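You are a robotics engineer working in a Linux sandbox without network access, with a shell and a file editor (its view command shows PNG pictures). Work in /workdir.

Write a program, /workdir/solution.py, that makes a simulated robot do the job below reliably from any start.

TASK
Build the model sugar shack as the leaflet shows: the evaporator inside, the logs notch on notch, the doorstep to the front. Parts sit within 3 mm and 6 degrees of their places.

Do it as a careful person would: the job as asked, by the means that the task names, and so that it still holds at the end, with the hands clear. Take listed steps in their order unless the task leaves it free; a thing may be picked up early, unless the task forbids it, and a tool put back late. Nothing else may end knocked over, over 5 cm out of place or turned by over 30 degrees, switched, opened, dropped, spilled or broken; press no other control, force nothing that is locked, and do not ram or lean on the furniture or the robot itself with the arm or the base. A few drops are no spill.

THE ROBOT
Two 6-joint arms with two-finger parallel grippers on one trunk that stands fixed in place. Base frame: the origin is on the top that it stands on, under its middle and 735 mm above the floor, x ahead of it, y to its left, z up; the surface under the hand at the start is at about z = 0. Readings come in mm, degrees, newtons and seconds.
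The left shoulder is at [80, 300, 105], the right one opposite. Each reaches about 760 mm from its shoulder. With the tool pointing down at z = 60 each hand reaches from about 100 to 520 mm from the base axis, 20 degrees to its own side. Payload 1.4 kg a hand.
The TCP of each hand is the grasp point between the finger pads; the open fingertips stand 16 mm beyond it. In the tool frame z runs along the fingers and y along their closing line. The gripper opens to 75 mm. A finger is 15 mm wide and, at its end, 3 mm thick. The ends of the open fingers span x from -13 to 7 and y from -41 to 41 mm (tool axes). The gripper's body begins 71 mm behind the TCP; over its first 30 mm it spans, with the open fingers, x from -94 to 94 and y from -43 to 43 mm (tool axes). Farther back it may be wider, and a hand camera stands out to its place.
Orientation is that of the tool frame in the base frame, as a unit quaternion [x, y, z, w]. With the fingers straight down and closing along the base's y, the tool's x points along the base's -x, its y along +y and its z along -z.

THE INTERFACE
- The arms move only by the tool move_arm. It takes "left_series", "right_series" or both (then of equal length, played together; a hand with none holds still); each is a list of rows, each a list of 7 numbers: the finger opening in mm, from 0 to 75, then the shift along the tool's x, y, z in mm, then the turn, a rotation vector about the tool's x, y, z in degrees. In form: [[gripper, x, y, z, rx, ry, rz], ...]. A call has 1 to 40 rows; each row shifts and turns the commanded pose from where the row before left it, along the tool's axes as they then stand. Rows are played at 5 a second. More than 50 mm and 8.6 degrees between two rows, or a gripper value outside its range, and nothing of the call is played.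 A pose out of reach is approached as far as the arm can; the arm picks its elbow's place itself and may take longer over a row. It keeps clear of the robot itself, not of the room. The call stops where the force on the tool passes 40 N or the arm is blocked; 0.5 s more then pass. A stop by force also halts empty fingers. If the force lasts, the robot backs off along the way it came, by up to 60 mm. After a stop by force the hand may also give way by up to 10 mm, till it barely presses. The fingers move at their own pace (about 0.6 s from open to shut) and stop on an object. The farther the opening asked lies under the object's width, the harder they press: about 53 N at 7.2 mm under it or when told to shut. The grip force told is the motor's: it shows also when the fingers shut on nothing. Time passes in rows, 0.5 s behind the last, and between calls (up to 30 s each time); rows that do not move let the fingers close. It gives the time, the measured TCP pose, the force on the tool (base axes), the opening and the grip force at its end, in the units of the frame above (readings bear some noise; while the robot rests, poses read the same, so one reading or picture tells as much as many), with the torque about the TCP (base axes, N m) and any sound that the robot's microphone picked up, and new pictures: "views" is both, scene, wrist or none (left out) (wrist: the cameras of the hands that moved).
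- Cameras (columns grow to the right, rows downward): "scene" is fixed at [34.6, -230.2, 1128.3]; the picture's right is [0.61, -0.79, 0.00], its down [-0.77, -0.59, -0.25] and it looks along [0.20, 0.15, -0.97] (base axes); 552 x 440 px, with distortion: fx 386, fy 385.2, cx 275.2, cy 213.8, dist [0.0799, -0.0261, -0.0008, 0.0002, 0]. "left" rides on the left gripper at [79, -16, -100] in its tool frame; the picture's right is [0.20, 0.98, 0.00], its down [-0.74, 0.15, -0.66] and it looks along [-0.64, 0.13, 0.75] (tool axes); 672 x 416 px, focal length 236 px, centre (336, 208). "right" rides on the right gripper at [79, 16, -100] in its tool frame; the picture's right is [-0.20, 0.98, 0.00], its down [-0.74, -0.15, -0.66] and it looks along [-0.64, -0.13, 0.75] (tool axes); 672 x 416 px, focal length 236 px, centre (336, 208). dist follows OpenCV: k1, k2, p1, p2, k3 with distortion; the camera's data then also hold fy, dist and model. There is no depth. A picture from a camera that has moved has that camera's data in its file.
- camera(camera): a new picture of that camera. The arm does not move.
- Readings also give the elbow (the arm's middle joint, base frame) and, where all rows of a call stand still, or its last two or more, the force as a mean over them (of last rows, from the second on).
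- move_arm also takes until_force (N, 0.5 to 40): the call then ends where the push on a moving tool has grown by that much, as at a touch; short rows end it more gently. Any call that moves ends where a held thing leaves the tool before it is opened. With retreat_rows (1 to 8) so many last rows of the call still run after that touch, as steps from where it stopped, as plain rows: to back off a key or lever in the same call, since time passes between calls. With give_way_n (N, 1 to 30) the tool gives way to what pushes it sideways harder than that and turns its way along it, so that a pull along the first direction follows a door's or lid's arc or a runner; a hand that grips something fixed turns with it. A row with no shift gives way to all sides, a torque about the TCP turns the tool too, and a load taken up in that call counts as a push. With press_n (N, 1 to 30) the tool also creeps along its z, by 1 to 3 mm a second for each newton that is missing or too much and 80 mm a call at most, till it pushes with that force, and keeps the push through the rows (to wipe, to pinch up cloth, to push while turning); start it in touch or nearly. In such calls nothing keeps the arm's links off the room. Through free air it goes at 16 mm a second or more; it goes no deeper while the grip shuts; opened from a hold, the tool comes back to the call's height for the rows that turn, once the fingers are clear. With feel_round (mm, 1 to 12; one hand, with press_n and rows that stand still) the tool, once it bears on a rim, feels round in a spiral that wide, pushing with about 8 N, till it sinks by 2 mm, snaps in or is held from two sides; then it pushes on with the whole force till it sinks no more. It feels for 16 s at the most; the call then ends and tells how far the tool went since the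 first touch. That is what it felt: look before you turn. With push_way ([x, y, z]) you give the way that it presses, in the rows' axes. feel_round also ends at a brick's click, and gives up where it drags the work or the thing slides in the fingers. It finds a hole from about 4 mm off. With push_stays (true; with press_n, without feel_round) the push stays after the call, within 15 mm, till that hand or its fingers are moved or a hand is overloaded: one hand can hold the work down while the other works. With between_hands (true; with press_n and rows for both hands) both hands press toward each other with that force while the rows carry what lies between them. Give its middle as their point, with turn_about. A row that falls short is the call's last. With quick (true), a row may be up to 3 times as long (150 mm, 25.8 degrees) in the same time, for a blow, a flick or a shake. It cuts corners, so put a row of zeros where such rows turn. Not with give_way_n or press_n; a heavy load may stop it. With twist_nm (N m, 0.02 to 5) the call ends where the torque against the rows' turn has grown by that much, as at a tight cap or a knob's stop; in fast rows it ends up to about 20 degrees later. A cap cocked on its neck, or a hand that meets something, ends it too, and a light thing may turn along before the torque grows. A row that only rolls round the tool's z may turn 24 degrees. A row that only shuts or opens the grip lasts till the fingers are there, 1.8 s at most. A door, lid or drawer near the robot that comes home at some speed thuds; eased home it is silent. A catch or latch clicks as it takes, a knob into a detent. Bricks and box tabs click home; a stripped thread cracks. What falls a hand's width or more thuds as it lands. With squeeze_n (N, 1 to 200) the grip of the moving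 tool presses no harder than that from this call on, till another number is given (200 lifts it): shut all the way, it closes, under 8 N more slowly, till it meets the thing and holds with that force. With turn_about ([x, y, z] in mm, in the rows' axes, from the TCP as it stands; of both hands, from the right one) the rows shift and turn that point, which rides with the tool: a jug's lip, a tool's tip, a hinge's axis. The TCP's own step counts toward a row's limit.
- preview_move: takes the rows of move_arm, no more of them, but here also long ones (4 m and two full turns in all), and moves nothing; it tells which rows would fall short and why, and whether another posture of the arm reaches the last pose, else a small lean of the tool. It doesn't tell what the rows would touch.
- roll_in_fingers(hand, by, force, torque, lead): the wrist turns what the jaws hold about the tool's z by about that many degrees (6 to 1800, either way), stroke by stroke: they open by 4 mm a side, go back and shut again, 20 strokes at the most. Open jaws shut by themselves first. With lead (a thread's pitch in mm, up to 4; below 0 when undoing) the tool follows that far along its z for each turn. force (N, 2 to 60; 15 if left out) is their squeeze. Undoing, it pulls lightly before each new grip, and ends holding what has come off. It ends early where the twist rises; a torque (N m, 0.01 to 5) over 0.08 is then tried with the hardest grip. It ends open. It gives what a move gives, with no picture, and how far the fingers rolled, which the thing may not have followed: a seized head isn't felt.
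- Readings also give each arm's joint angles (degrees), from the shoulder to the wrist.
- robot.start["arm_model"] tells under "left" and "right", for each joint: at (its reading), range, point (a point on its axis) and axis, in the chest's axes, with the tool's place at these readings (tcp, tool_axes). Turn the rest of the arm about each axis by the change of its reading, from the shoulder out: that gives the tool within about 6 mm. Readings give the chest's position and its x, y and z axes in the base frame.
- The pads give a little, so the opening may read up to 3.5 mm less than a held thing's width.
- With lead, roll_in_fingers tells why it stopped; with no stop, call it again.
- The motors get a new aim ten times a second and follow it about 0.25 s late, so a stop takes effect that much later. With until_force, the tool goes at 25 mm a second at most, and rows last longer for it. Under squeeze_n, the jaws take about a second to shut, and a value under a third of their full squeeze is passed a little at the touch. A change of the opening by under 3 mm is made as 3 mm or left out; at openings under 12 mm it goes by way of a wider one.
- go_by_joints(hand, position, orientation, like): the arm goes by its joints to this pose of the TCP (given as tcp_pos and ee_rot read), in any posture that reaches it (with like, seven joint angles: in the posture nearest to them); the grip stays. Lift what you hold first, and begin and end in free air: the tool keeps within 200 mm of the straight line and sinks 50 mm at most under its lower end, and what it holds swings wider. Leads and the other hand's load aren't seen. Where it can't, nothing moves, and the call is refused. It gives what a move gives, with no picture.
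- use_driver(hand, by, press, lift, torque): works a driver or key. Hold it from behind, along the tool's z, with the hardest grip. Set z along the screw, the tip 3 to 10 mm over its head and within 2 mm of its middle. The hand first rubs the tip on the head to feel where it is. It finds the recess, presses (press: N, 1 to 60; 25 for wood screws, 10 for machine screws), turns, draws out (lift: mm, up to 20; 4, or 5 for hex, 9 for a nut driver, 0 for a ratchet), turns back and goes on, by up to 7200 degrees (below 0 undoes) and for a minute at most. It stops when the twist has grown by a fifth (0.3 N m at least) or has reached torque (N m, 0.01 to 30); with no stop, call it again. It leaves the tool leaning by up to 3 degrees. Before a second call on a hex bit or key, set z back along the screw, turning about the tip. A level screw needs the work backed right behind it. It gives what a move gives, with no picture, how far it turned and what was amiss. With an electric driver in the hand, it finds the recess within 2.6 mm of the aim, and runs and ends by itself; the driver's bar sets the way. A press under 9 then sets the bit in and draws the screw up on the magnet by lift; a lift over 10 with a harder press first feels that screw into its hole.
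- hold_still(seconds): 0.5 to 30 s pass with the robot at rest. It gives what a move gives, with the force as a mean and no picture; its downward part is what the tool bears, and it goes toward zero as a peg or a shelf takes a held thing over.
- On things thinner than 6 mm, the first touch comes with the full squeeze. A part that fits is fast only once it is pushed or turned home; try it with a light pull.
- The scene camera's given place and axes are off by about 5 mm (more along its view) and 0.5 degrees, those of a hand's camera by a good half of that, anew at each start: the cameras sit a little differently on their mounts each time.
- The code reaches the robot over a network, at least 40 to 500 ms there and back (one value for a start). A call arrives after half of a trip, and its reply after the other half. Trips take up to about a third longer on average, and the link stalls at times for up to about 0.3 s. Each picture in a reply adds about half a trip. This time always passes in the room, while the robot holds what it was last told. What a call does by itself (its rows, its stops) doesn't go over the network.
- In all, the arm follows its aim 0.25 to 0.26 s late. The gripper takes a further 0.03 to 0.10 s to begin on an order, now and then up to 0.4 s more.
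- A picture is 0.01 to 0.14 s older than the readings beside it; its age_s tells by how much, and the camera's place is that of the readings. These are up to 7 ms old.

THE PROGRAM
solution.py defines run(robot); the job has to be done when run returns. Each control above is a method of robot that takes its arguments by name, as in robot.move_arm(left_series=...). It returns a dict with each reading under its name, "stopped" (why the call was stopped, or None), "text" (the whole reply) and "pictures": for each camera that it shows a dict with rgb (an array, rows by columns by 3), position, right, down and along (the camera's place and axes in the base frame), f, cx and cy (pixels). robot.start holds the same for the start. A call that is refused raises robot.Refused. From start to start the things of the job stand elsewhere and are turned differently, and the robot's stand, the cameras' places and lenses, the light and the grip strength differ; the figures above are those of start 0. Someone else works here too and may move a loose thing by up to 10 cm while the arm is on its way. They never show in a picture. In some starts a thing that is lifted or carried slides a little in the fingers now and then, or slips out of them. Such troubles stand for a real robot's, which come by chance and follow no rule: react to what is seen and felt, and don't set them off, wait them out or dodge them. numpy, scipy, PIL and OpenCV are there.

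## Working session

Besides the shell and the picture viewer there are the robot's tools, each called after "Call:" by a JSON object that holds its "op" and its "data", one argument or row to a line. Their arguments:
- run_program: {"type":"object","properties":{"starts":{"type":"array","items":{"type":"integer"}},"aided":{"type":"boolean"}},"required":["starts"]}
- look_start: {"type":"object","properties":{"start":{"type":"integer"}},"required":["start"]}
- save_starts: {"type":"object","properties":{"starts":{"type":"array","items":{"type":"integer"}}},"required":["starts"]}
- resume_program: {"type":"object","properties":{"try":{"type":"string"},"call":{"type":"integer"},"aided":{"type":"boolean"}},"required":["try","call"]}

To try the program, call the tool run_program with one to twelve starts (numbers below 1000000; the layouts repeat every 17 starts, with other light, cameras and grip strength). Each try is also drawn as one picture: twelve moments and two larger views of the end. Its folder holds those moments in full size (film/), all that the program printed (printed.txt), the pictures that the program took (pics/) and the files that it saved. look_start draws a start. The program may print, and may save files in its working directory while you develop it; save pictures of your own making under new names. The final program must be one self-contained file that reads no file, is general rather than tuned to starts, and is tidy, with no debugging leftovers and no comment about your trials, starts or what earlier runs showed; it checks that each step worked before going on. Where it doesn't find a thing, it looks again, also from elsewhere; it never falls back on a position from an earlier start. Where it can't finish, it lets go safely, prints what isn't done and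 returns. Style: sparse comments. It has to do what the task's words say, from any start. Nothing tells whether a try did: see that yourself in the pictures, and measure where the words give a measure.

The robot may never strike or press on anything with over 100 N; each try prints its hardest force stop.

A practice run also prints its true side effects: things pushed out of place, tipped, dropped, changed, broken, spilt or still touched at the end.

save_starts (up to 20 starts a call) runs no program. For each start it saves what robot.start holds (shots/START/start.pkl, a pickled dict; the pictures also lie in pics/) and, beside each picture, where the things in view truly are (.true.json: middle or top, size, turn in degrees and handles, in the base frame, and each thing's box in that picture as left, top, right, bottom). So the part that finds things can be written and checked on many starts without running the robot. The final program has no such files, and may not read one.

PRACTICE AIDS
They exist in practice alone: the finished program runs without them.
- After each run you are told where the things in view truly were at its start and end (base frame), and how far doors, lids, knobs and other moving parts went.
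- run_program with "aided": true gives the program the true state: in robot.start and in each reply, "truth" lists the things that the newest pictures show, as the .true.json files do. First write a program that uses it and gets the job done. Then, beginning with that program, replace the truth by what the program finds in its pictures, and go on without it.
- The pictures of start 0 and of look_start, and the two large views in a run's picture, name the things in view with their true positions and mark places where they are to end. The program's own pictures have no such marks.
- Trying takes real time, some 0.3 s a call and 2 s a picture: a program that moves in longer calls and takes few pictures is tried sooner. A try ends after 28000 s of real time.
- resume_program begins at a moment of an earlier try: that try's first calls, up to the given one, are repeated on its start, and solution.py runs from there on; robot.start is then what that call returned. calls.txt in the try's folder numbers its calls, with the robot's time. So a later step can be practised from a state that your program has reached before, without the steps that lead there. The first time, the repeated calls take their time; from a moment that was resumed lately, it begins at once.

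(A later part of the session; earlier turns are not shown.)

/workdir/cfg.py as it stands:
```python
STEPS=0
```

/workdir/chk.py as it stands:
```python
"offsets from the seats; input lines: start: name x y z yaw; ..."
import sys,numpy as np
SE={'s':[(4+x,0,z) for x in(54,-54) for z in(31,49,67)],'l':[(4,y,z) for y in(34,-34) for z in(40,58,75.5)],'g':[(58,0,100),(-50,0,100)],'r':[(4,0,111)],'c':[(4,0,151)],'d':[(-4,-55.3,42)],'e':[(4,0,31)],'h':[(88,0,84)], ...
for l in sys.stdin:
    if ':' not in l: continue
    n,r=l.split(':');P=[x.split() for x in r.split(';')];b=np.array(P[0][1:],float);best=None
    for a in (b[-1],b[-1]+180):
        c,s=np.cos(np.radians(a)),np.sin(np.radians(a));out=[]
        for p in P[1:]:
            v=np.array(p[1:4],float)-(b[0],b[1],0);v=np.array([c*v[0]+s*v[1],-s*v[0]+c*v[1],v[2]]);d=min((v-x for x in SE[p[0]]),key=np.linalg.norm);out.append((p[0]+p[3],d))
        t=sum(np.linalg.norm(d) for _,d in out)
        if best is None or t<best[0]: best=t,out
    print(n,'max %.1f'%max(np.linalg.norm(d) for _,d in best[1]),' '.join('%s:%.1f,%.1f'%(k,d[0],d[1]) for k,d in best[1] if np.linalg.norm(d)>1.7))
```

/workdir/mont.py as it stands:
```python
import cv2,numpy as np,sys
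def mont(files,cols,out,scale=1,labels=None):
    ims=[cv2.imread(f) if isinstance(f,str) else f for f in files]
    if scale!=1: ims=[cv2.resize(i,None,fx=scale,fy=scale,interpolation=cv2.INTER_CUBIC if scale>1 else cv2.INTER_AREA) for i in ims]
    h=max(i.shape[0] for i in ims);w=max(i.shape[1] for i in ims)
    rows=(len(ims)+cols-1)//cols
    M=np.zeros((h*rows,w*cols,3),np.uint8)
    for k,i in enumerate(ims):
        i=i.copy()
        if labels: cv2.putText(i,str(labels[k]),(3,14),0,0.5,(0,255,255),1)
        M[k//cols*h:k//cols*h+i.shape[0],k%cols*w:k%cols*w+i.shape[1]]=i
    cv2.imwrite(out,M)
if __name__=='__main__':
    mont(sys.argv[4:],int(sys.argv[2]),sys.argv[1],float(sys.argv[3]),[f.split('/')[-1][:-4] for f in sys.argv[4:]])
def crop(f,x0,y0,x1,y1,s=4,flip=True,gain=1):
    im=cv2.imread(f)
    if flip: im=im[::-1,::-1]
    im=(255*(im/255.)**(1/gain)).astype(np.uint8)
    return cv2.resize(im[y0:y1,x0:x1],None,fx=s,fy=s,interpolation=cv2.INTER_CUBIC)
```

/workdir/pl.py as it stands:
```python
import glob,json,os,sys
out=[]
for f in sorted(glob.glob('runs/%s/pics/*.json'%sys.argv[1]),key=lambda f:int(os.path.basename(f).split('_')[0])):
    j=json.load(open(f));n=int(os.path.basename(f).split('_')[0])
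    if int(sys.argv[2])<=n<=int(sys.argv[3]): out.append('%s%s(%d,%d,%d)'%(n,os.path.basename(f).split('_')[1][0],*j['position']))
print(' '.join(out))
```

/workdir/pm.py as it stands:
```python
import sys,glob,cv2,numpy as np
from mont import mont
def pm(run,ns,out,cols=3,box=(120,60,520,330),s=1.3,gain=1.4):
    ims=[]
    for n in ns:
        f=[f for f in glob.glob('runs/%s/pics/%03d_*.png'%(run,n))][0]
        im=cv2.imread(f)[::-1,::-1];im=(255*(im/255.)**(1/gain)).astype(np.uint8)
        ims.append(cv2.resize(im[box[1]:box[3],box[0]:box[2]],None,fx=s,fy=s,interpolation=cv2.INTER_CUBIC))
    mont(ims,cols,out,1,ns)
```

Call:
{"op": "run_program", "data": {
  "starts": [126,119,123,125,127,128,129,132,137,139,141,143]
}}

```text
start 126: the program ran to its end; ended at 1435 s after 998 calls; force stops 0; side effects: none; picture: runs/033_start126/film.png
truly, at the start (base frame, mm): model base middle [304.0, 21.0, 15.0], turned -33.0 degrees; short log middle [204.0, 368.0, 9.0], turned 4.0 degrees; short log middle [536.0, 373.0, 9.0], turned 8.0 degrees; long log middle [194.0, 260.0, 9.0], turned -109.0 degrees; long log middle [283.0, 237.0, 9.0], turned -84.0 degrees; short log middle [334.0, 393.0, 9.0], turned 6.0 degrees; short log middle [469.0, 423.0, 9.0], turned 1.0 degrees; long log middle [366.0, 251.0, 9.0], turned -81.0 degrees; long log middle [422.0, 263.0, 9.0], turned -93.0 degrees; short log middle [271.0, 471.0, 9.0], turned -146.0 degrees; short log middle [409.0, 515.0, 9.0], turned -153.0 degrees; long log middle [467.0, 255.0, 9.0], turned -94.0 degrees; long log middle [526.0, 209.0, 9.0], turned -87.0 degrees; gable middle [422.0, -433.0, 24.0], turned 65.0 degrees; gable middle [657.0, -413.0, 24.0], turned 38.0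 degrees; red roof middle [454.0, -214.0, 33.0], turned -103.0 degrees
truly, at the end (base frame, mm): model base middle [304.0, 21.0, 15.0], turned -33.0 degrees; short log middle [262.0, 48.0, 67.0], turned -123.0 degrees; long log middle [325.0, 47.0, 40.0], turned -33.0 degrees; long log middle [288.0, -10.0, 75.0], turned -33.0 degrees; short log middle [261.0, 48.0, 31.0], turned 57.0 degrees; short log middle [352.0, -12.0, 49.0], turned 57.0 degrees; long log middle [326.0, 47.0, 58.0], turned 147.0 degrees; long log middle [288.0, -10.0, 40.0], turned -33.0 degrees; short log middle [262.0, 47.0, 49.0], turned 57.0 degrees; long log middle [325.0, 47.0, 75.0], turned -33.0 degrees; long log middle [289.0, -10.0, 58.0], turned -33.0 degrees; gable middle [261.0, 48.0, 100.0], turned -33.0 degrees; red roof middle [307.0, 18.0, 111.0], turned -33.0 degrees; white cupola middle [307.0, 19.0, 151.0], turned 148.0 degrees; blue model door middle [270.0, -23.0, 42.0], turned -33.0 degrees; model chimney middle [377.0, -27.0, 84.0], turned -31.0 degrees
The sugar shack is built.

start 119: the program ran to its end; ended at 1496 s after 1029 calls; force stops 0; side effects: none; picture: runs/033_start119/film.png
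truly, at the start (base frame, mm): model base middle [340.0, 75.0, 15.0], turned -1.0 degrees; short log middle [295.0, 372.0, 9.0], turned -8.0 degrees; short log middle [504.0, 378.0, 9.0], turned 0.0 degrees; long log middle [177.0, 240.0, 9.0], turned -96.0 degrees; long log middle [304.0, 263.0, 9.0], turned 99.0 degrees; short log middle [327.0, 424.0, 9.0], turned 5.0 degrees; short log middle [468.0, 413.0, 9.0], turned 1.0 degrees; long log middle [353.0, 251.0, 9.0], turned -91.0 degrees; long log middle [419.0, 262.0, 9.0], turned -85.0 degrees; short log middle [268.0, 489.0, 9.0], turned 1.0 degrees; short log middle [511.0, 493.0, 9.0], turned 8.0 degrees; long log middle [461.0, 248.0, 9.0], turned -90.0 degrees; long log middle [503.0, 225.0, 9.0], turned -90.0 degrees; gable middle [489.0, -298.0, 24.0], turned -165.0 degrees; gable middle [484.0, -405.0, 24.0], turned 77.0 degrees; red roof middle [410.0, -110.0, 33.0], turned -5.0 degrees
truly, at the end (base frame, mm): model base middle [340.0, 75.0, 15.0], turned -1.0 degrees; long log middle [343.0, 41.0, 75.0], turned 179.0 degrees; short log middle [290.0, 76.0, 31.0], turned -91.0 degrees; short log middle [290.0, 77.0, 49.0], turned -90.0 degrees; long log middle [345.0, 110.0, 75.0], turned -1.0 degrees; red roof middle [344.0, 75.0, 111.0], turned -1.0 degrees; white cupola middle [343.0, 75.0, 151.0], turned 179.0 degrees; blue model door middle [334.0, 20.0, 42.0], turned -1.0 degrees; model chimney middle [427.0, 74.0, 84.0], turned 179.0 degrees; model barrel middle [252.0, 76.0, 34.0], turned -98.0 degrees
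the gable cannot be put down as it is held
the gable cannot be put down as it is held
The sugar shack is built.

start 123: the program ran to its end; ended at 1628 s after 1102 calls; force stops 0; side effects: none; picture: runs/033_start123/film.png
truly, at the start (base frame, mm): model base middle [245.0, -76.0, 15.0], turned 46.0 degrees; short log middle [304.0, 273.0, 9.0], turned 2.0 degrees; short log middle [572.0, 269.0, 9.0], turned -1.0 degrees; long log middle [215.0, 170.0, 9.0], turned -60.0 degrees; long log middle [321.0, 163.0, 9.0], turned -91.0 degrees; short log middle [302.0, 322.0, 9.0], turned -6.0 degrees; short log middle [432.0, 261.0, 9.0], turned 4.0 degrees; long log middle [363.0, 148.0, 9.0], turned -90.0 degrees; long log middle [411.0, 143.0, 9.0], turned -95.0 degrees; short log middle [448.0, 322.0, 9.0], turned 4.0 degrees; short log middle [373.0, 379.0, 9.0], turned 2.0 degrees; long log middle [467.0, 138.0, 9.0], turned -92.0 degrees; long log middle [515.0, 156.0, 9.0], turned -91.0 degrees; gable middle [533.0, -485.0, 24.0], turned 78.0 degrees; gable middle [357.0, -449.0, 24.0], turned -4.0 degrees; red roof middle [449.0, -303.0, 33.0], turned -89.0 degrees
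truly, at the end (base frame, mm): model base middle [245.0, -76.0, 15.0], turned 46.0 degrees; short log middle [210.0, -112.0, 67.0], turned -45.0 degrees; short log middle [284.0, -34.0, 67.0], turned -44.0 degrees; long log middle [272.0, -96.0, 40.0], turned 46.0 degrees; long log middle [272.0, -97.0, 75.0], turned -134.0 degrees; short log middle [209.0, -112.0, 49.0], turned -44.0 degrees; short log middle [284.0, -34.0, 49.0], turned -44.0 degrees; long log middle [223.0, -49.0, 75.0], turned -134.0 degrees; long log middle [223.0, -49.0, 40.0], turned 46.0 degrees; short log middle [211.0, -112.0, 31.0], turned -44.0 degrees; short log middle [286.0, -34.0, 31.0], turned -44.0 degrees; long log middle [223.0, -49.0, 58.0], turned -133.0 degrees; long log middle [272.0, -96.0, 58.0], turned -134.0 degrees; gable middle [211.0, -112.0, 100.0], turned -134.0 degrees; gable middle [285.0, -34.0, 100.0], turned 46.0 degrees; red roof middle [248.0, -73.0, 111.0], turned 46.0 degrees
the short log is not where it was
the barrel is not where it was
The sugar shack is built.

start 125: the program ran to its end; ended at 1754 s after 957 calls; force stops 0; side effects: none; picture: runs/033_start125/film.png
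truly, at the start (base frame, mm): model base middle [375.0, 58.0, 15.0], turned 4.0 degrees; short log middle [266.0, 410.0, 9.0], turned -3.0 degrees; short log middle [534.0, 414.0, 9.0], turned 11.0 degrees; long log middle [229.0, 306.0, 9.0], turned -72.0 degrees; long log middle [297.0, 287.0, 9.0], turned -95.0 degrees; short log middle [280.0, 471.0, 9.0], turned 2.0 degrees; short log middle [408.0, 426.0, 9.0], turned 4.0 degrees; long log middle [341.0, 265.0, 9.0], turned -92.0 degrees; long log middle [395.0, 305.0, 9.0], turned -94.0 degrees; short log middle [232.0, 538.0, 9.0], turned -15.0 degrees; short log middle [427.0, 515.0, 9.0], turned -25.0 degrees; long log middle [458.0, 296.0, 9.0], turned -78.0 degrees; long log middle [510.0, 298.0, 9.0], turned -90.0 degrees; gable middle [236.0, -373.0, 24.0], turned -107.0 degrees; gable middle [524.0, -382.0, 24.0], turned -69.0 degrees; red roof middle [441.0, -120.0, 33.0], turned -86.0 degrees
truly, at the end (base frame, mm): model base middle [375.0, 58.0, 15.0], turned 4.0 degrees; short log middle [325.0, 55.0, 31.0], turned -86.0 degrees; long log middle [381.0, 25.0, 58.0], turned -176.0 degrees; long log middle [381.0, 24.0, 40.0], turned -176.0 degrees; short log middle [325.0, 55.0, 67.0], turned -86.0 degrees; long log middle [382.0, 24.0, 75.0], turned 4.0 degrees; long log middle [377.0, 93.0, 58.0], turned 4.0 degrees; short log middle [325.0, 55.0, 49.0], turned -86.0 degrees; long log middle [377.0, 92.0, 75.0], turned 4.0 degrees; long log middle [377.0, 92.0, 40.0], turned 4.0 degrees; gable middle [326.0, 55.0, 100.0], turned 4.0 degrees; red roof middle [379.0, 59.0, 111.0], turned -176.0 degrees; white cupola middle [378.0, 59.0, 151.0], turned -176.0 degrees; blue model door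 middle [374.0, 3.0, 42.0], turned 4.0 degrees; model chimney middle [462.0, 65.0, 84.0], turned 4.0 degrees; model barrel middle [288.0, 52.0, 34.0], turned 139.0 degrees
The sugar shack is built.

start 127: the program ran to its end; ended at 1475 s after 986 calls; force stops 0; side effects: none; picture: runs/033_start127/film.png
truly, at the start (base frame, mm): model base middle [260.0, 20.0, 15.0], turned 107.0 degrees; short log middle [328.0, 364.0, 9.0], turned 179.0 degrees; short log middle [458.0, 375.0, 9.0], turned 6.0 degrees; long log middle [197.0, 246.0, 9.0], turned -125.0 degrees; long log middle [275.0, 248.0, 9.0], turned -93.0 degrees; short log middle [265.0, 412.0, 9.0], turned -1.0 degrees; short log middle [450.0, 429.0, 9.0], turned -1.0 degrees; long log middle [378.0, 256.0, 9.0], turned -90.0 degrees; long log middle [424.0, 246.0, 9.0], turned -92.0 degrees; short log middle [308.0, 482.0, 9.0], turned 35.0 degrees; short log middle [430.0, 492.0, 9.0], turned 1.0 degrees; long log middle [472.0, 241.0, 9.0], turned -91.0 degrees; long log middle [518.0, 238.0, 9.0], turned -93.0 degrees; gable middle [576.0, -327.0, 24.0], turned 166.0 degrees; gable middle [376.0, -417.0, 24.0], turned -39.0 degrees; red roof middle [460.0, -197.0, 33.0], turned -98.0 degrees
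truly, at the end (base frame, mm): model base middle [260.0, 20.0, 15.0], turned 107.0 degrees; short log middle [243.0, 77.0, 31.0], turned 17.0 degrees; short log middle [243.0, 76.0, 49.0], turned -163.0 degrees; long log middle [226.0, 15.0, 75.0], turned -73.0 degrees; long log middle [225.0, 14.0, 40.0], turned 107.0 degrees; long log middle [291.0, 34.0, 75.0], turned -73.0 degrees; red roof middle [258.0, 24.0, 111.0], turned -73.0 degrees; white cupola middle [258.0, 24.0, 151.0], turned 107.0 degrees; model chimney middle [235.0, 104.0, 84.0], turned -72.0 degrees; model barrel middle [285.0, -64.0, 34.0], turned -17.0 degrees
the short log is not where it was
The sugar shack is built.

start 128: the program ran to its end; ended at 1478 s after 1035 calls; force stops 0; side effects: none; picture: runs/033_start128/film.png
truly, at the start (base frame, mm): model base middle [335.0, -40.0, 15.0], turned 176.0 degrees; short log middle [210.0, 334.0, 9.0], turned 17.0 degrees; short log middle [458.0, 373.0, 9.0], turned 5.0 degrees; long log middle [202.0, 163.0, 9.0], turned -58.0 degrees; long log middle [298.0, 250.0, 9.0], turned -89.0 degrees; short log middle [274.0, 387.0, 9.0], turned -1.0 degrees; short log middle [441.0, 420.0, 9.0], turned 7.0 degrees; long log middle [374.0, 236.0, 9.0], turned -89.0 degrees; long log middle [423.0, 258.0, 9.0], turned -88.0 degrees; short log middle [259.0, 499.0, 9.0], turned 169.0 degrees; short log middle [446.0, 496.0, 9.0], turned 18.0 degrees; long log middle [469.0, 258.0, 9.0], turned -96.0 degrees; long log middle [531.0, 218.0, 9.0], turned -89.0 degrees; gable middle [232.0, -404.0, 24.0], turned 78.0 degrees; gable middle [603.0, -323.0, 24.0], turned 165.0 degrees; red roof middle [455.0, -225.0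, 33.0], turned -79.0 degrees
truly, at the end (base frame, mm): model base middle [335.0, -40.0, 15.0], turned 176.0 degrees; short log middle [277.0, -37.0, 49.0], turned -93.0 degrees; long log middle [329.0, -75.0, 40.0], turned 176.0 degrees; short log middle [385.0, -45.0, 31.0], turned -93.0 degrees; short log middle [385.0, -44.0, 49.0], turned -93.0 degrees; long log middle [328.0, -74.0, 75.0], turned -4.0 degrees; short log middle [277.0, -37.0, 31.0], turned 86.0 degrees; long log middle [332.0, -6.0, 75.0], turned -4.0 degrees; red roof middle [331.0, -40.0, 111.0], turned -4.0 degrees; white cupola middle [330.0, -41.0, 151.0], turned -4.0 degrees; blue model door middle [342.0, 14.0, 42.0], turned 176.0 degrees; model chimney middle [248.0, -35.0, 84.0], turned -4.0 degrees; model barrel middle [423.0, -47.0, 34.0], turned 143.0 degrees
the evaporator is not where it was
The sugar shack is built.

start 129: the program ran to its end; ended at 1822 s after 1348 calls; force stops 0; side effects: none; picture: runs/033_start129/film.png
truly, at the start (base frame, mm): model base middle [312.0, 46.0, 15.0], turned -162.0 degrees; short log middle [263.0, 354.0, 9.0], turned 8.0 degrees; short log middle [435.0, 374.0, 9.0], turned -4.0 degrees; long log middle [192.0, 242.0, 9.0], turned -99.0 degrees; long log middle [312.0, 245.0, 9.0], turned -86.0 degrees; short log middle [272.0, 411.0, 9.0], turned 18.0 degrees; short log middle [464.0, 424.0, 9.0], turned -5.0 degrees; long log middle [367.0, 256.0, 9.0], turned -88.0 degrees; long log middle [407.0, 261.0, 9.0], turned -87.0 degrees; short log middle [274.0, 492.0, 9.0], turned -5.0 degrees; short log middle [475.0, 470.0, 9.0], turned 3.0 degrees; long log middle [463.0, 248.0, 9.0], turned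 -90.0 degrees; long log middle [526.0, 198.0, 9.0], turned -96.0 degrees; gable middle [564.0, -385.0, 24.0], turned -177.0 degrees; gable middle [203.0, -367.0, 24.0], turned -14.0 degrees; red roof middle [418.0, -170.0, 33.0], turned 103.0 degrees
truly, at the end (base frame, mm): model base middle [312.0, 46.0, 15.0], turned -162.0 degrees; short log middle [256.0, 27.0, 31.0], turned -72.0 degrees; short log middle [359.0, 60.0, 31.0], turned -72.0 degrees; short log middle [359.0, 59.0, 49.0], turned -73.0 degrees; long log middle [298.0, 76.0, 40.0], turned 17.0 degrees; short log middle [257.0, 27.0, 49.0], turned -72.0 degrees; long log middle [318.0, 11.0, 75.0], turned 18.0 degrees; long log middle [298.0, 77.0, 75.0], turned 18.0 degrees; red roof middle [308.0, 45.0, 111.0], turned -162.0 degrees; white cupola middle [308.0, 44.0, 151.0], turned -162.0 degrees; blue model door middle [299.0, 99.0, 42.0], turned -162.0 degrees; model chimney middle [229.0, 18.0, 84.0], turned -163.0 degrees; model barrel middle [395.0, 73.0, 34.0], turned 36.0 degrees
the long log does not go into its place
the long log does not go into its place
Not in place: door

start 132: the program ran to its end; ended at 1944 s after 1172 calls; force stops 0; side effects: none; picture: runs/033_start132/film.png
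truly, at the start (base frame, mm): model base middle [380.0, -122.0, 15.0], turned -87.0 degrees; short log middle [278.0, 239.0, 9.0], turned 2.0 degrees; short log middle [430.0, 255.0, 9.0], turned -17.0 degrees; long log middle [218.0, 95.0, 9.0], turned -104.0 degrees; long log middle [285.0, 126.0, 9.0], turned -97.0 degrees; short log middle [276.0, 280.0, 9.0], turned 2.0 degrees; short log middle [558.0, 306.0, 9.0], turned -4.0 degrees; long log middle [348.0, 118.0, 9.0], turned -99.0 degrees; long log middle [418.0, 103.0, 9.0], turned -93.0 degrees; short log middle [241.0, 345.0, 9.0], turned -9.0 degrees; short log middle [420.0, 411.0, 9.0], turned -39.0 degrees; long log middle [470.0, 138.0, 9.0], turned -91.0 degrees; long log middle [510.0, 148.0, 9.0], turned -90.0 degrees; gable middle [412.0, -590.0, 24.0], turned 177.0 degrees; gable middle [137.0, -479.0, 24.0], turned -118.0 degrees; red roof middle [615.0, -461.0, 33.0], turned 23.0 degrees
truly, at the end (base frame, mm): model base middle [380.0, -122.0, 15.0], turned -87.0 degrees; short log middle [376.0, -73.0, 49.0], turned 4.0 degrees; long log middle [414.0, -124.0, 40.0], turned -86.0 degrees; long log middle [413.0, -125.0, 58.0], turned -87.0 degrees; short log middle [377.0, -72.0, 31.0], turned 3.0 degrees; short log middle [376.0, -72.0, 67.0], turned 3.0 degrees; long log middle [345.0, -128.0, 58.0], turned -87.0 degrees; long log middle [345.0, -128.0, 40.0], turned -86.0 degrees; long log middle [413.0, -124.0, 75.0], turned -87.0 degrees; long log middle [345.0, -127.0, 75.0], turned -87.0 degrees; gable middle [376.0, -71.0, 100.0], turned 93.0 degrees; red roof middle [379.0, -126.0, 111.0], turned 93.0 degrees; white cupola middle [380.0, -126.0, 151.0], turned 93.0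 degrees; blue model door middle [324.0, -122.0, 42.0], turned -87.0 degrees; model chimney middle [384.0, -210.0, 84.0], turned 93.0 degrees; model barrel middle [375.0, -35.0, 34.0], turned -62.0 degrees
the short log is not where it was
The sugar shack is built.

start 137: the program ran to its end; ended at 1716 s after 1075 calls; force stops 0; side effects: none; picture: runs/033_start137/film.png
truly, at the start (base frame, mm): model base middle [396.0, 126.0, 15.0], turned -84.0 degrees; short log middle [310.0, 476.0, 9.0], turned -6.0 degrees; short log middle [491.0, 465.0, 9.0], turned -2.0 degrees; long log middle [203.0, 253.0, 9.0], turned -50.0 degrees; long log middle [319.0, 348.0, 9.0], turned -84.0 degrees; short log middle [297.0, 520.0, 9.0], turned 3.0 degrees; short log middle [522.0, 518.0, 9.0], turned -8.0 degrees; long log middle [372.0, 359.0, 9.0], turned -91.0 degrees; long log middle [425.0, 336.0, 9.0], turned -89.0 degrees; short log middle [225.0, 568.0, 9.0], turned 6.0 degrees; short log middle [429.0, 567.0, 9.0], turned 5.0 degrees; long log middle [461.0, 348.0, 9.0], turned -90.0 degrees; long log middle [512.0, 364.0, 9.0], turned -95.0 degrees; gable middle [200.0, -298.0, 24.0], turned 118.0 degrees; gable middle [620.0, -255.0, 24.0], turned -7.0 degrees; red roof middle [464.0, -102.0, 33.0], turned -87.0 degrees
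truly, at the end (base frame, mm): model base middle [396.0, 126.0, 15.0], turned -84.0 degrees; short log middle [390.0, 175.0, 49.0], turned 7.0 degrees; long log middle [430.0, 125.0, 58.0], turned -83.0 degrees; short log middle [390.0, 175.0, 31.0], turned 6.0 degrees; short log middle [390.0, 175.0, 67.0], turned 7.0 degrees; long log middle [430.0, 125.0, 40.0], turned -84.0 degrees; long log middle [430.0, 126.0, 75.0], turned -84.0 degrees; short log middle [402.0, 68.0, 31.0], turned 6.0 degrees; long log middle [362.0, 118.0, 75.0], turned -84.0 degrees; gable middle [391.0, 176.0, 100.0], turned -83.0 degrees; red roof middle [397.0, 122.0, 112.0], turned -84.0 degrees; white cupola middle [396.0, 122.0, 151.0], turned 96.0 degrees; blue model door middle [341.0, 124.0, 42.0], turned -84.0 degrees; model chimney middle [405.0, 39.0, 84.0], turned 97.0 degrees; model barrel middle [386.0, 213.0, 34.0], turned 61.0 degrees
the gable does not lie as planned
the right arm stopped: stopped in row 7 (right hand): the held thing left the tool; the commanded pose is now the measured one
The sugar shack is built.

start 139: the program ran to its end; ended at 1547 s after 1050 calls; force stops 0; side effects: none; picture: runs/033_start139/film.png
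truly, at the start (base frame, mm): model base middle [363.0, 77.0, 15.0], turned -7.0 degrees; short log middle [183.0, 370.0, 9.0], turned 14.0 degrees; short log middle [398.0, 404.0, 9.0], turned 1.0 degrees; long log middle [176.0, 252.0, 9.0], turned -100.0 degrees; long log middle [266.0, 309.0, 9.0], turned -88.0 degrees; short log middle [258.0, 454.0, 9.0], turned -14.0 degrees; short log middle [448.0, 469.0, 9.0], turned -8.0 degrees; long log middle [310.0, 299.0, 9.0], turned -93.0 degrees; long log middle [375.0, 291.0, 9.0], turned -89.0 degrees; short log middle [202.0, 527.0, 9.0], turned 15.0 degrees; short log middle [483.0, 536.0, 9.0], turned 23.0 degrees; long log middle [424.0, 301.0, 9.0], turned -92.0 degrees; long log middle [469.0, 295.0, 9.0], turned -91.0 degrees; gable middle [249.0, -335.0, 24.0], turned -37.0 degrees; gable middle [27.0, -157.0, 24.0], turned 129.0 degrees; red roof middle [367.0, -120.0, 33.0], turned -90.0 degrees
truly, at the end (base frame, mm): model base middle [363.0, 77.0, 15.0], turned -7.0 degrees; short log middle [313.0, 82.0, 67.0], turned 83.0 degrees; long log middle [363.0, 42.0, 75.0], turned -7.0 degrees; short log middle [312.0, 83.0, 49.0], turned -97.0 degrees; long log middle [371.0, 110.0, 75.0], turned -7.0 degrees; short log middle [312.0, 83.0, 31.0], turned -97.0 degrees; long log middle [362.0, 43.0, 40.0], turned 174.0 degrees; long log middle [362.0, 42.0, 58.0], turned 173.0 degrees; gable middle [313.0, 83.0, 100.0], turned -7.0 degrees; red roof middle [366.0, 77.0, 111.0], turned -7.0 degrees; white cupola middle [367.0, 77.0, 151.0], turned 173.0 degrees; model chimney middle [449.0, 67.0, 84.0], turned 174.0 degrees; model barrel middle [276.0, 88.0, 34.0], turned -36.0 degrees
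the left arm stopped: stopped in row 13 (left hand): the held thing left the tool; the commanded pose is now the measured one
the roof does not lie as planned
The sugar shack is built.

start 141: the program ran to its end; ended at 1696 s after 1075 calls; force stops 0; side effects: none; picture: runs/033_start141/film.png
truly, at the start (base frame, mm): model base middle [165.0, -37.0, 15.0], turned -88.0 degrees; short log middle [261.0, 343.0, 9.0], turned 4.0 degrees; short log middle [468.0, 361.0, 9.0], turned -6.0 degrees; long log middle [212.0, 228.0, 9.0], turned -82.0 degrees; long log middle [277.0, 174.0, 9.0], turned -78.0 degrees; short log middle [313.0, 384.0, 9.0], turned 3.0 degrees; short log middle [455.0, 414.0, 9.0], turned -10.0 degrees; long log middle [357.0, 249.0, 9.0], turned -80.0 degrees; long log middle [412.0, 248.0, 9.0], turned -90.0 degrees; short log middle [275.0, 445.0, 9.0], turned -23.0 degrees; short log middle [461.0, 466.0, 9.0], turned 1.0 degrees; long log middle [469.0, 244.0, 9.0], turned -88.0 degrees; long log middle [516.0, 237.0, 9.0], turned -91.0 degrees; gable middle [654.0, -373.0, 24.0], turned -122.0 degrees; gable middle [132.0, -308.0, 24.0], turned 177.0 degrees; red roof middle [395.0, 40.0, 33.0], turned -79.0 degrees
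truly, at the end (base frame, mm): model base middle [165.0, -37.0, 15.0], turned -88.0 degrees; long log middle [200.0, -40.0, 75.0], turned -88.0 degrees; long log middle [199.0, -40.0, 58.0], turned 92.0 degrees; long log middle [133.0, -41.0, 75.0], turned -88.0 degrees; red roof middle [166.0, -41.0, 111.0], turned -88.0 degrees; white cupola middle [165.0, -41.0, 151.0], turned -88.0 degrees; blue model door middle [110.0, -35.0, 42.0], turned -88.0 degrees; model chimney middle [168.0, -124.0, 84.0], turned 93.0 degrees; model barrel middle [161.0, 51.0, 34.0], turned 122.0 degrees
the evaporator is not where it was
no hand can bring the gable to its place
The sugar shack is built.

start 143: the program ran to its end; ended at 1406 s after 995 calls; force stops 0; side effects: none; picture: runs/033_start143/film.png
truly, at the start (base frame, mm): model base middle [304.0, 21.0, 15.0], turned -33.0 degrees; short log middle [204.0, 368.0, 9.0], turned 4.0 degrees; short log middle [536.0, 373.0, 9.0], turned 8.0 degrees; long log middle [194.0, 260.0, 9.0], turned -109.0 degrees; long log middle [283.0, 237.0, 9.0], turned -84.0 degrees; short log middle [334.0, 393.0, 9.0], turned 6.0 degrees; short log middle [469.0, 423.0, 9.0], turned 1.0 degrees; long log middle [366.0, 251.0, 9.0], turned -81.0 degrees; long log middle [422.0, 263.0, 9.0], turned -93.0 degrees; short log middle [271.0, 471.0, 9.0], turned -146.0 degrees; short log middle [409.0, 515.0, 9.0], turned -153.0 degrees; long log middle [467.0, 255.0, 9.0], turned -94.0 degrees; long log middle [526.0, 209.0, 9.0], turned -87.0 degrees; gable middle [422.0, -433.0, 24.0], turned 65.0 degrees; gable middle [657.0, -413.0, 24.0], turned 38.0 degrees; red roof middle [454.0, -214.0, 33.0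], turned -103.0 degrees
truly, at the end (base frame, mm): model base middle [304.0, 21.0, 15.0], turned -33.0 degrees; short log middle [352.0, -12.0, 31.0], turned 56.0 degrees; long log middle [288.0, -10.0, 75.0], turned -33.0 degrees; long log middle [325.0, 47.0, 75.0], turned -33.0 degrees; red roof middle [307.0, 18.0, 111.0], turned -33.0 degrees; white cupola middle [306.0, 19.0, 151.0], turned 147.0 degrees; blue model door middle [270.0, -23.0, 42.0], turned -33.0 degrees; model chimney middle [377.0, -27.0, 84.0], turned -33.0 degrees; model barrel middle [230.0, 68.0, 34.0], turned -133.0 degrees
The sugar shack is built.
```

```bash
cd /workdir && cp solution.py sol_031.py && python3 chk.py <<'E'
126: b 304 21 -33; s 262 48 67; l 325 47 40; l 288 -10 75; s 261 48 31; s 352 -12 49; l 326 47 58; l 288 -10 40; s 262 47 49; l 325 47 75; l 289 -10 58; g 261 48 100; r 307 18 111; c 307 19 151; d 270 -23 42; h 377 -27 84
119: b 340 75 -1; l 343 41 75; s 290 76 31; s 290 77 49; l 345 110 75; r 344 75 111; c 343 75 151; d 334 20 42; h 427 74 84; k 252 76 34
123: b 245 -76 46; s 210 -112 67; s 284 -34 67; l 272 -96 40; l 272 -97 75; s 209 -112 49; s 284 -34 49; l 223 -49 75; l 223 -49 40; s 211 -112 31; s 286 -34 31; l 223 -49 58; l 272 -96 58; g 211 -112 100; g 285 -34 100; r 248 -73 111
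125: b 375 58 4; s 325 55 31; l 381 25 58; l 381 24 40; s 325 55 67; l 382 24 75; l 377 93 58; s 325 55 49; l 377 92 75; l 377 92 40; g 326 55 100; r 379 59 111; c 378 59 151; d 374 3 42; h 462 65 84; k 288 52 34
127: b 260 20 107; s 243 77 31; s 243 76 49; l 226 15 75; l 225 14 40; l 291 34 75; r 258 24 111; c 258 24 151; h 235 104 84; k 285 -64 34
128: b 335 -40 176; s 277 -37 49; l 329 -75 40; s 385 -45 31; s 385 -44 49; l 328 -74 75; s 277 -37 31; l 332 -6 75; r 331 -40 111; c 330 -41 151; d 342 14 42; h 248 -35 84; k 423 -47 34
129: b 312 46 -162; s 256 27 31; s 359 60 31; s 359 59 49; l 298 76 40; s 257 27 49; l 318 11 75; l 298 77 75; r 308 45 111; c 308 44 151; d 299 99 42; h 229 18 84; k 395 73 34
132: b 380 -122 -87; s 376 -73 49; l 414 -124 40; l 413 -125 58; s 377 -72 31; s 376 -72 67; l 345 -128 58; l 345 -128 40; l 413 -124 75; l 345 -127 75; g 376 -71 100; r 379 -126 111; c 380 -126 151; d 324 -122 42; h 384 -210 84; k 375 -35 34
137: b 396 126 -84; s 390 175 49; l 430 125 58; s 390 175 31; s 390 175 67; l 430 125 40; l 430 126 75; s 402 68 31; l 362 118 75; g 391 176 100; r 397 122 112; c 396 122 151; d 341 124 42; h 405 39 84; k 386 213 34
139: b 363 77 -7; s 313 82 67; l 363 42 75; s 312 83 49; l 371 110 75; s 312 83 31; l 362 43 40; l 362 42 58; g 313 83 100; r 366 77 111; c 367 77 151; h 449 67 84; k 276 88 34
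141: b 165 -37 -88; l 200 -40 75; l 199 -40 58; l 133 -41 75; r 166 -41 111; c 165 -41 151; d 110 -35 42; h 168 -124 84; k 161 51 34
143: b 304 21 -33; s 352 -12 31; l 288 -10 75; l 325 47 75; r 307 18 111; c 306 19 151; d 270 -23 42; h 377 -27 84; k 230 68 34
E
python3 pl.py 033_start129 0 2000 | fold -w 200
```

```text
126 max 1.6 
119 max 1.3 
123 max 1.3 
125 max 1.2 
127 max 1.5 
128 max 1.6 
129 max 2.5 s49:1.3,2.2
132 max 1.7 g100:-1.1,-1.3
137 max 1.2 
139 max 1.5 
141 max 2.2 l75:-1.1,1.9
143 max 1.6 
0l(317,279,236) 0s(3,545,967) 0r(318,-279,229) 13r(167,3,360) 17r(219,-18,389) 21r(395,-295,343) 25r(511,-416,334) 29r(271,83,331) 33r(168,223,327) 37r(132,129,347) 41r(507,-141,380) 45r(294,-436,440)
 49r(231,-406,338) 53r(221,-503,348) 60l(198,458,307) 64l(385,556,324) 67l(532,402,344) 72l(157,502,366) 78l(117,-126,147) 93l(118,-129,142) 97l(252,194,147) 102l(253,193,138) 111l(254,193,126) 120l(2
53,194,164) 127r(304,-242,181) 142r(305,-241,156) 146r(216,25,157) 150r(217,25,151) 165r(217,25,136) 174r(218,24,167) 181l(189,326,144) 192l(188,326,145) 195l(219,100,167) 200l(219,97,157) 212l(219,98
,147) 221l(219,99,177) 225l(358,360,143) 238l(357,362,142) 241l(321,133,165) 246l(321,130,157) 256l(321,130,144) 265l(321,130,174) 269l(387,355,125) 281l(386,356,127) 284l(233,-31,160) 287l(233,-31,15
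1) 301l(232,-31,139) 308l(232,-30,161) 313l(386,218,151) 324l(387,219,154) 329l(329,105,219) 335l(330,103,176) 349l(330,103,167) 352l(337,103,171) 362l(337,103,169) 365l(336,103,170) 379l(335,103,163)
 382l(335,103,171) 394l(336,104,163) 397l(338,105,171) 409l(343,104,162) 412l(344,105,164) 427l(344,107,158) 430l(344,107,165) 444l(343,106,157) 448l(347,107,161) 463l(349,107,152) 472l(133,35,141) 48
7l(134,29,151) 491l(230,62,173) 496l(69,-19,168) 499l(474,157,190) 507r(197,-163,111) 517r(197,-164,111) 520r(163,42,173) 525r(163,43,131) 538r(162,43,122) 546r(163,42,151) 553l(197,481,144) 564l(196,
480,145) 567l(219,99,185) 570l(218,98,174) 579l(219,99,164) 586l(220,99,187) 591l(367,417,128) 601l(366,415,129) 604l(315,149,171) 608l(315,148,158) 616l(315,148,149) 623l(316,149,171) 628l(291,340,12
6) 637l(291,341,128) 640l(233,-30,176) 644l(233,-32,167) 651l(233,-31,157) 658l(233,-31,179) 663l(203,201,152) 672l(203,202,155) 676l(331,104,212) 680l(331,104,194) 692l(331,105,183) 695l(332,105,191)
 709l(332,104,181) 712l(337,105,186) 722l(336,104,181) 725l(335,102,187) 734l(337,104,181) 737l(338,104,187) 746l(338,104,181) 750l(338,103,187) 757l(337,104,181) 760l(336,103,188) 771l(336,102,181) 7
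74l(336,102,185) 781l(339,103,181) 789l(186,206,148) 804l(193,204,158) 808l(274,321,170) 812l(140,53,218) 815l(280,482,193) 821l(124,230,146) 831l(125,229,148) 834l(200,30,203) 839l(198,28,184) 851l(1
99,27,174) 858l(199,27,197) 862l(382,446,129) 872l(380,447,130) 875l(215,117,190) 878l(214,116,177) 890l(214,116,167) 897l(214,117,190) 901l(185,365,129) 911l(186,365,131) 914l(316,148,190) 918l(316,1
48,179) 932l(317,148,167) 939l(317,149,189) 944l(481,186,152) 953l(481,188,154) 957l(371,46,224) 961l(371,45,214) 975l(371,44,204) 982l(371,44,227) 987l(540,159,160) 1000l(541,160,163) 1005l(328,102,2
32) 1011l(330,103,221) 1021l(329,103,211) 1028l(329,103,235) 1035r(243,-261,142) 1047r(245,-261,119) 1052r(283,-84,197) 1057r(282,-83,186) 1068r(283,-83,177) 1077r(283,-84,221) 1081r(538,-445,181) 109
7r(542,-446,161) 1101r(66,-100,170) 1118r(70,-99,199) 1126l(204,-3,146) 1142l(202,-2,123) 1145l(312,159,196) 1149l(312,160,184) 1162l(311,159,175) 1172l(311,160,219) 1178r(404,-43,155) 1188r(404,-42,1
50) 1191r(189,15,230) 1195r(188,15,225) 1211r(189,16,215) 1219r(190,15,244) 1223r(515,-146,83) 1239r(515,-147,68) 1242r(190,12,207) 1245r(190,13,199) 1261r(190,15,185) 1269r(190,14,221) 1274r(346,-464
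,165) 1285r(345,-465,159) 1289r(199,-194,157) 1303r(200,-194,166) 1310l(283,-195,192) 1323l(280,-194,186) 1327l(410,53,198) 1333l(407,54,189) 1346l(406,52,176) 1355l(405,52,205) 1362r(422,-324,254) 13
74r(434,-300,230) 1378r(247,5,254) 1381r(257,8,238) 1390r(255,9,227) 1400r(218,5,295) 1408l(217,181,388) 1414r(353,-94,393)
```

View /workdir/runs/033_start129/film.png

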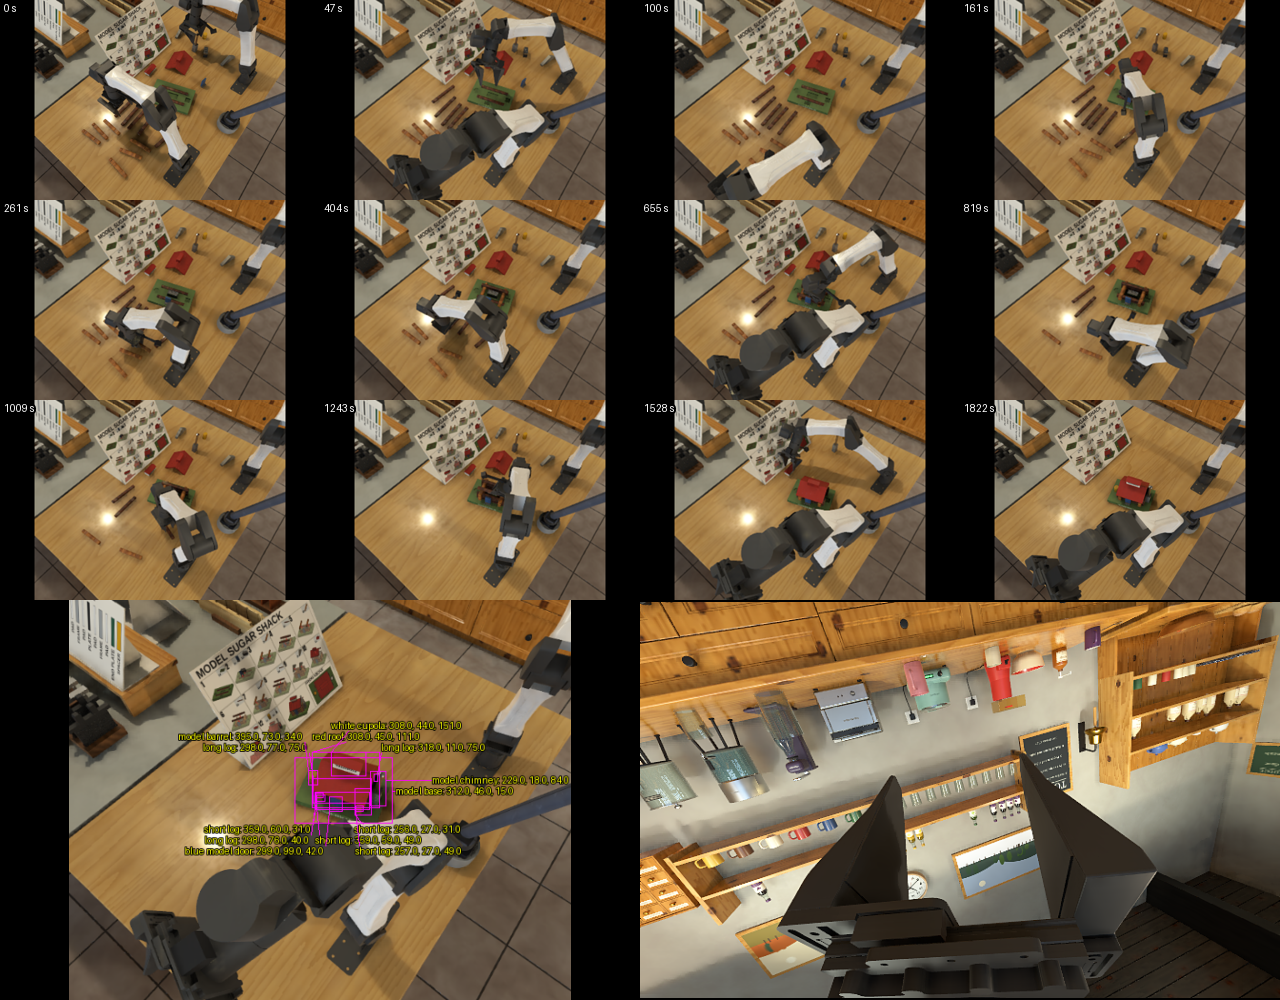

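Call:
{"op": "save_starts", "data": {
  "starts": [129,137,139,119,141]
}}

```text
shots/129: start.pkl, pics/000_scene.true.json, pics/000_right.true.json, pics/000_left.true.json
shots/137: start.pkl, pics/000_scene.true.json, pics/000_right.true.json, pics/000_left.true.json
shots/139: start.pkl, pics/000_scene.true.json, pics/000_right.true.json, pics/000_left.true.json
shots/119: start.pkl, pics/000_scene.true.json, pics/000_right.true.json, pics/000_left.true.json
shots/141: start.pkl, pics/000_scene.true.json, pics/000_right.true.json, pics/000_left.true.json
```

```bash
cd /workdir && python3 -c "
from pm import *
pm('033_start129',[313,324,329,335,349,362,394,427,463],'/tmp/p.png',3,(150,60,520,416),1.15)
pm('033_start129',[663,672,676,680,692,709,722,781,789],'/tmp/q.png',3,(150,60,520,416),1.15)
"
```

```text
(no output)
```

View /tmp/p.png

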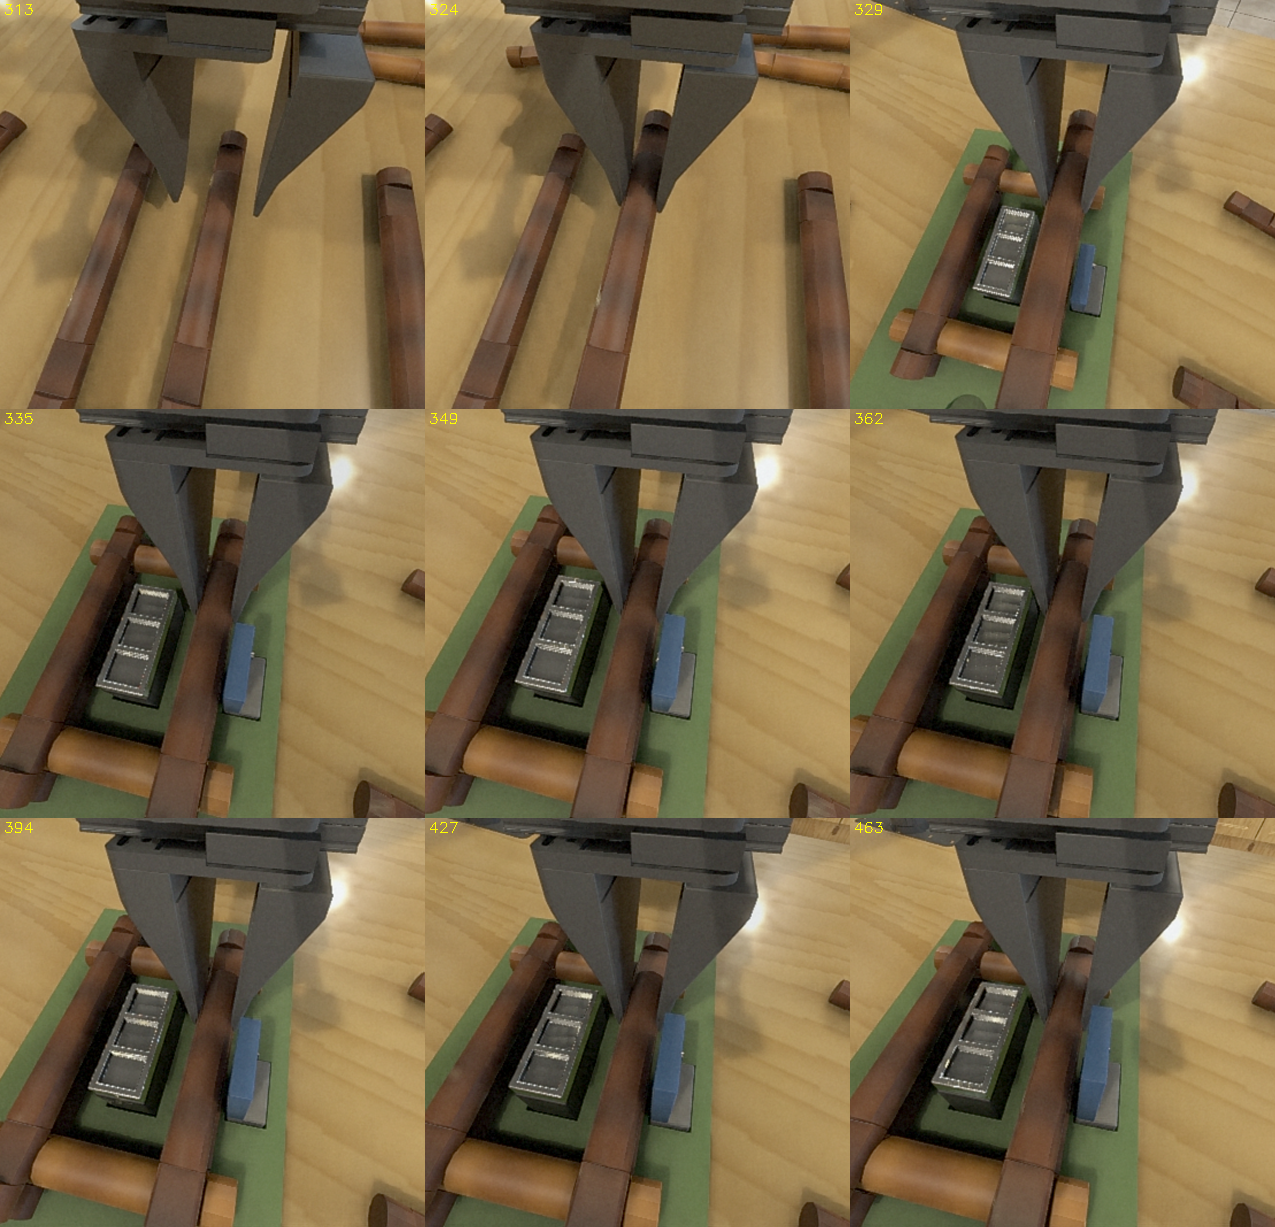

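View /tmp/q.png

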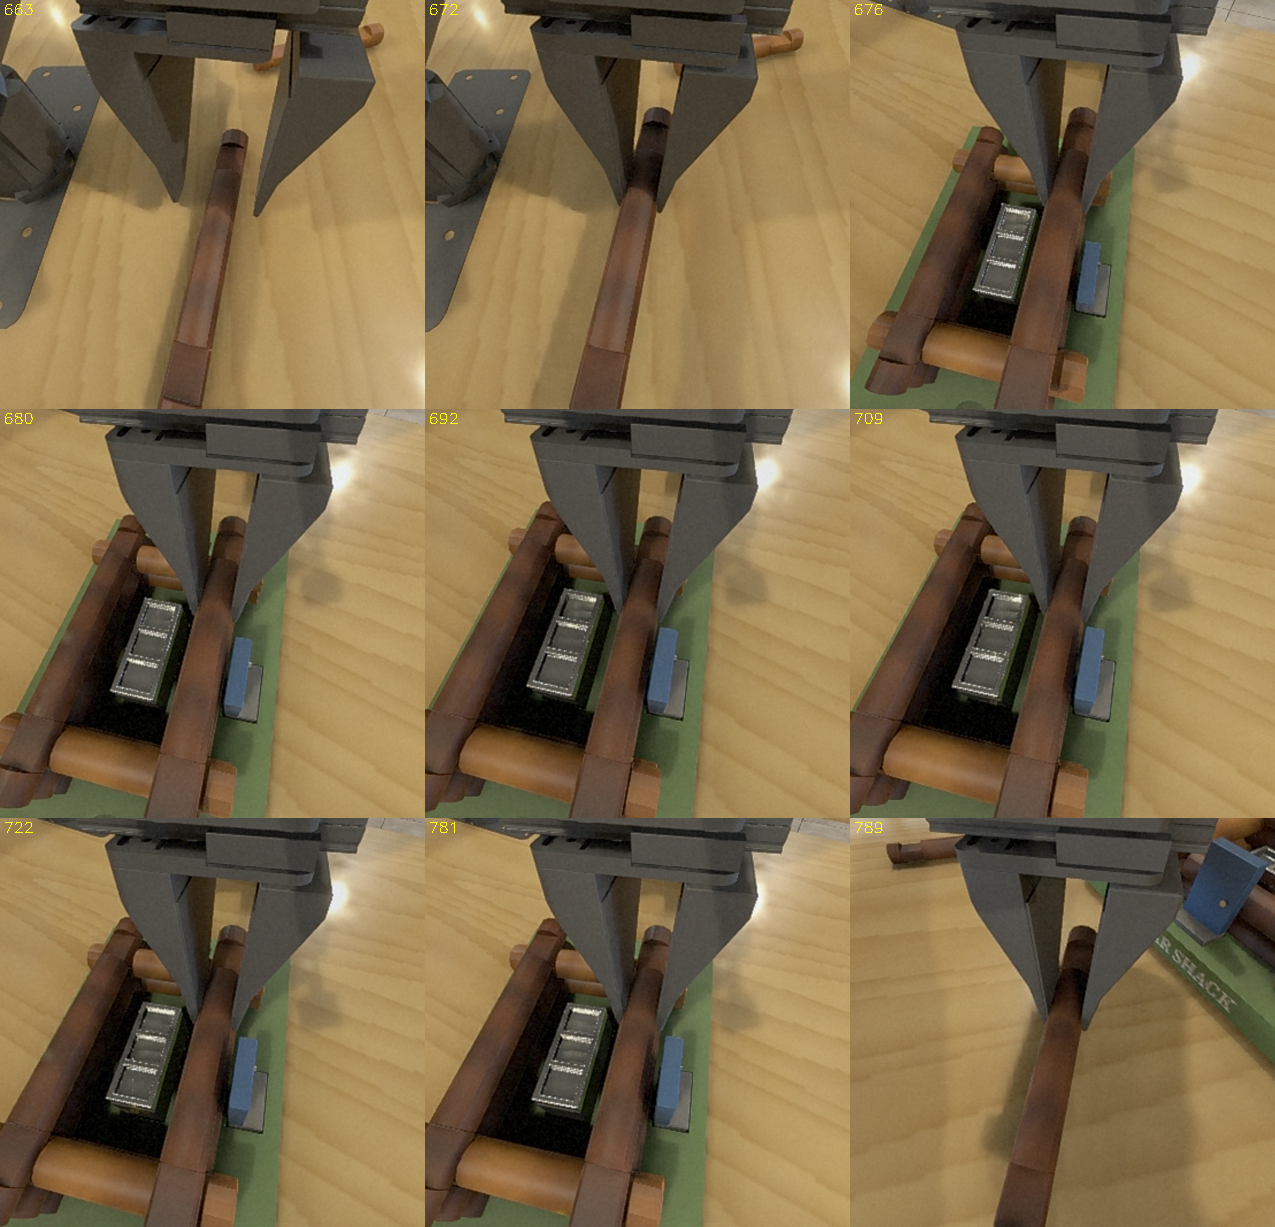

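```bash
cd /workdir && (FAR=120 timeout 570 python3 ghost.py runs/033_start129 runs/033_start141 2>&1 | tail -4); for s in 129 141; do echo == $s; grep -n "TROUBLE\|STEP" runs/033_start$s/trace.txt | grep -v "no hand" | tail -22 | cut -c1-100; done
```

```text
the long log does not go into its place
the long log does not go into its place
diverged at /workdir/runs/033_start129/pics/1289_right.png (np.float64(3.5104596959706176), np.float64(75.00856200642117))
/workdir/runs/033_start129 177 193
== 129
181:STEP 2 short log t119 call 107
252:STEP 3 short log t170 call 148
320:STEP 4 long log t210 call 186
389:STEP 5 long log t251 call 225
630: TROUBLE the long log does not go into its place call 364
656:STEP 5 long log t397 call 381
745:STEP 6 short log t456 call 432
816:STEP 7 short log t511 call 474
883:STEP 8 long log t552 call 511
956:STEP 9 long log t595 call 553
1203: TROUBLE the long log does not go into its place call 692
1229:STEP 9 long log t743 call 709
1307:STEP 10 short log t788 call 751
1372:STEP 11 short log t827 call 786
1440:STEP 12 long log t866 call 824
1508:STEP 13 long log t919 call 864
1582:STEP 14 gable t977 call 908
1652:STEP 15 gable t1041 call 958
1700:STEP 15 gable t1085 call 995
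1773:STEP 16 roof t1147 call 1042
1838:STEP 17 cupola t1199 call 1086
1908:STEP 18 barrel t1245 call 1128
== 141
35:STEP 0 door t13 call 15
106:STEP 1 evaporator t77 call 64
114: TROUBLE the evaporator is not where it was call 68
120:STEP 1 evaporator t89 call 69
194:STEP 2 short log t132 call 113
```

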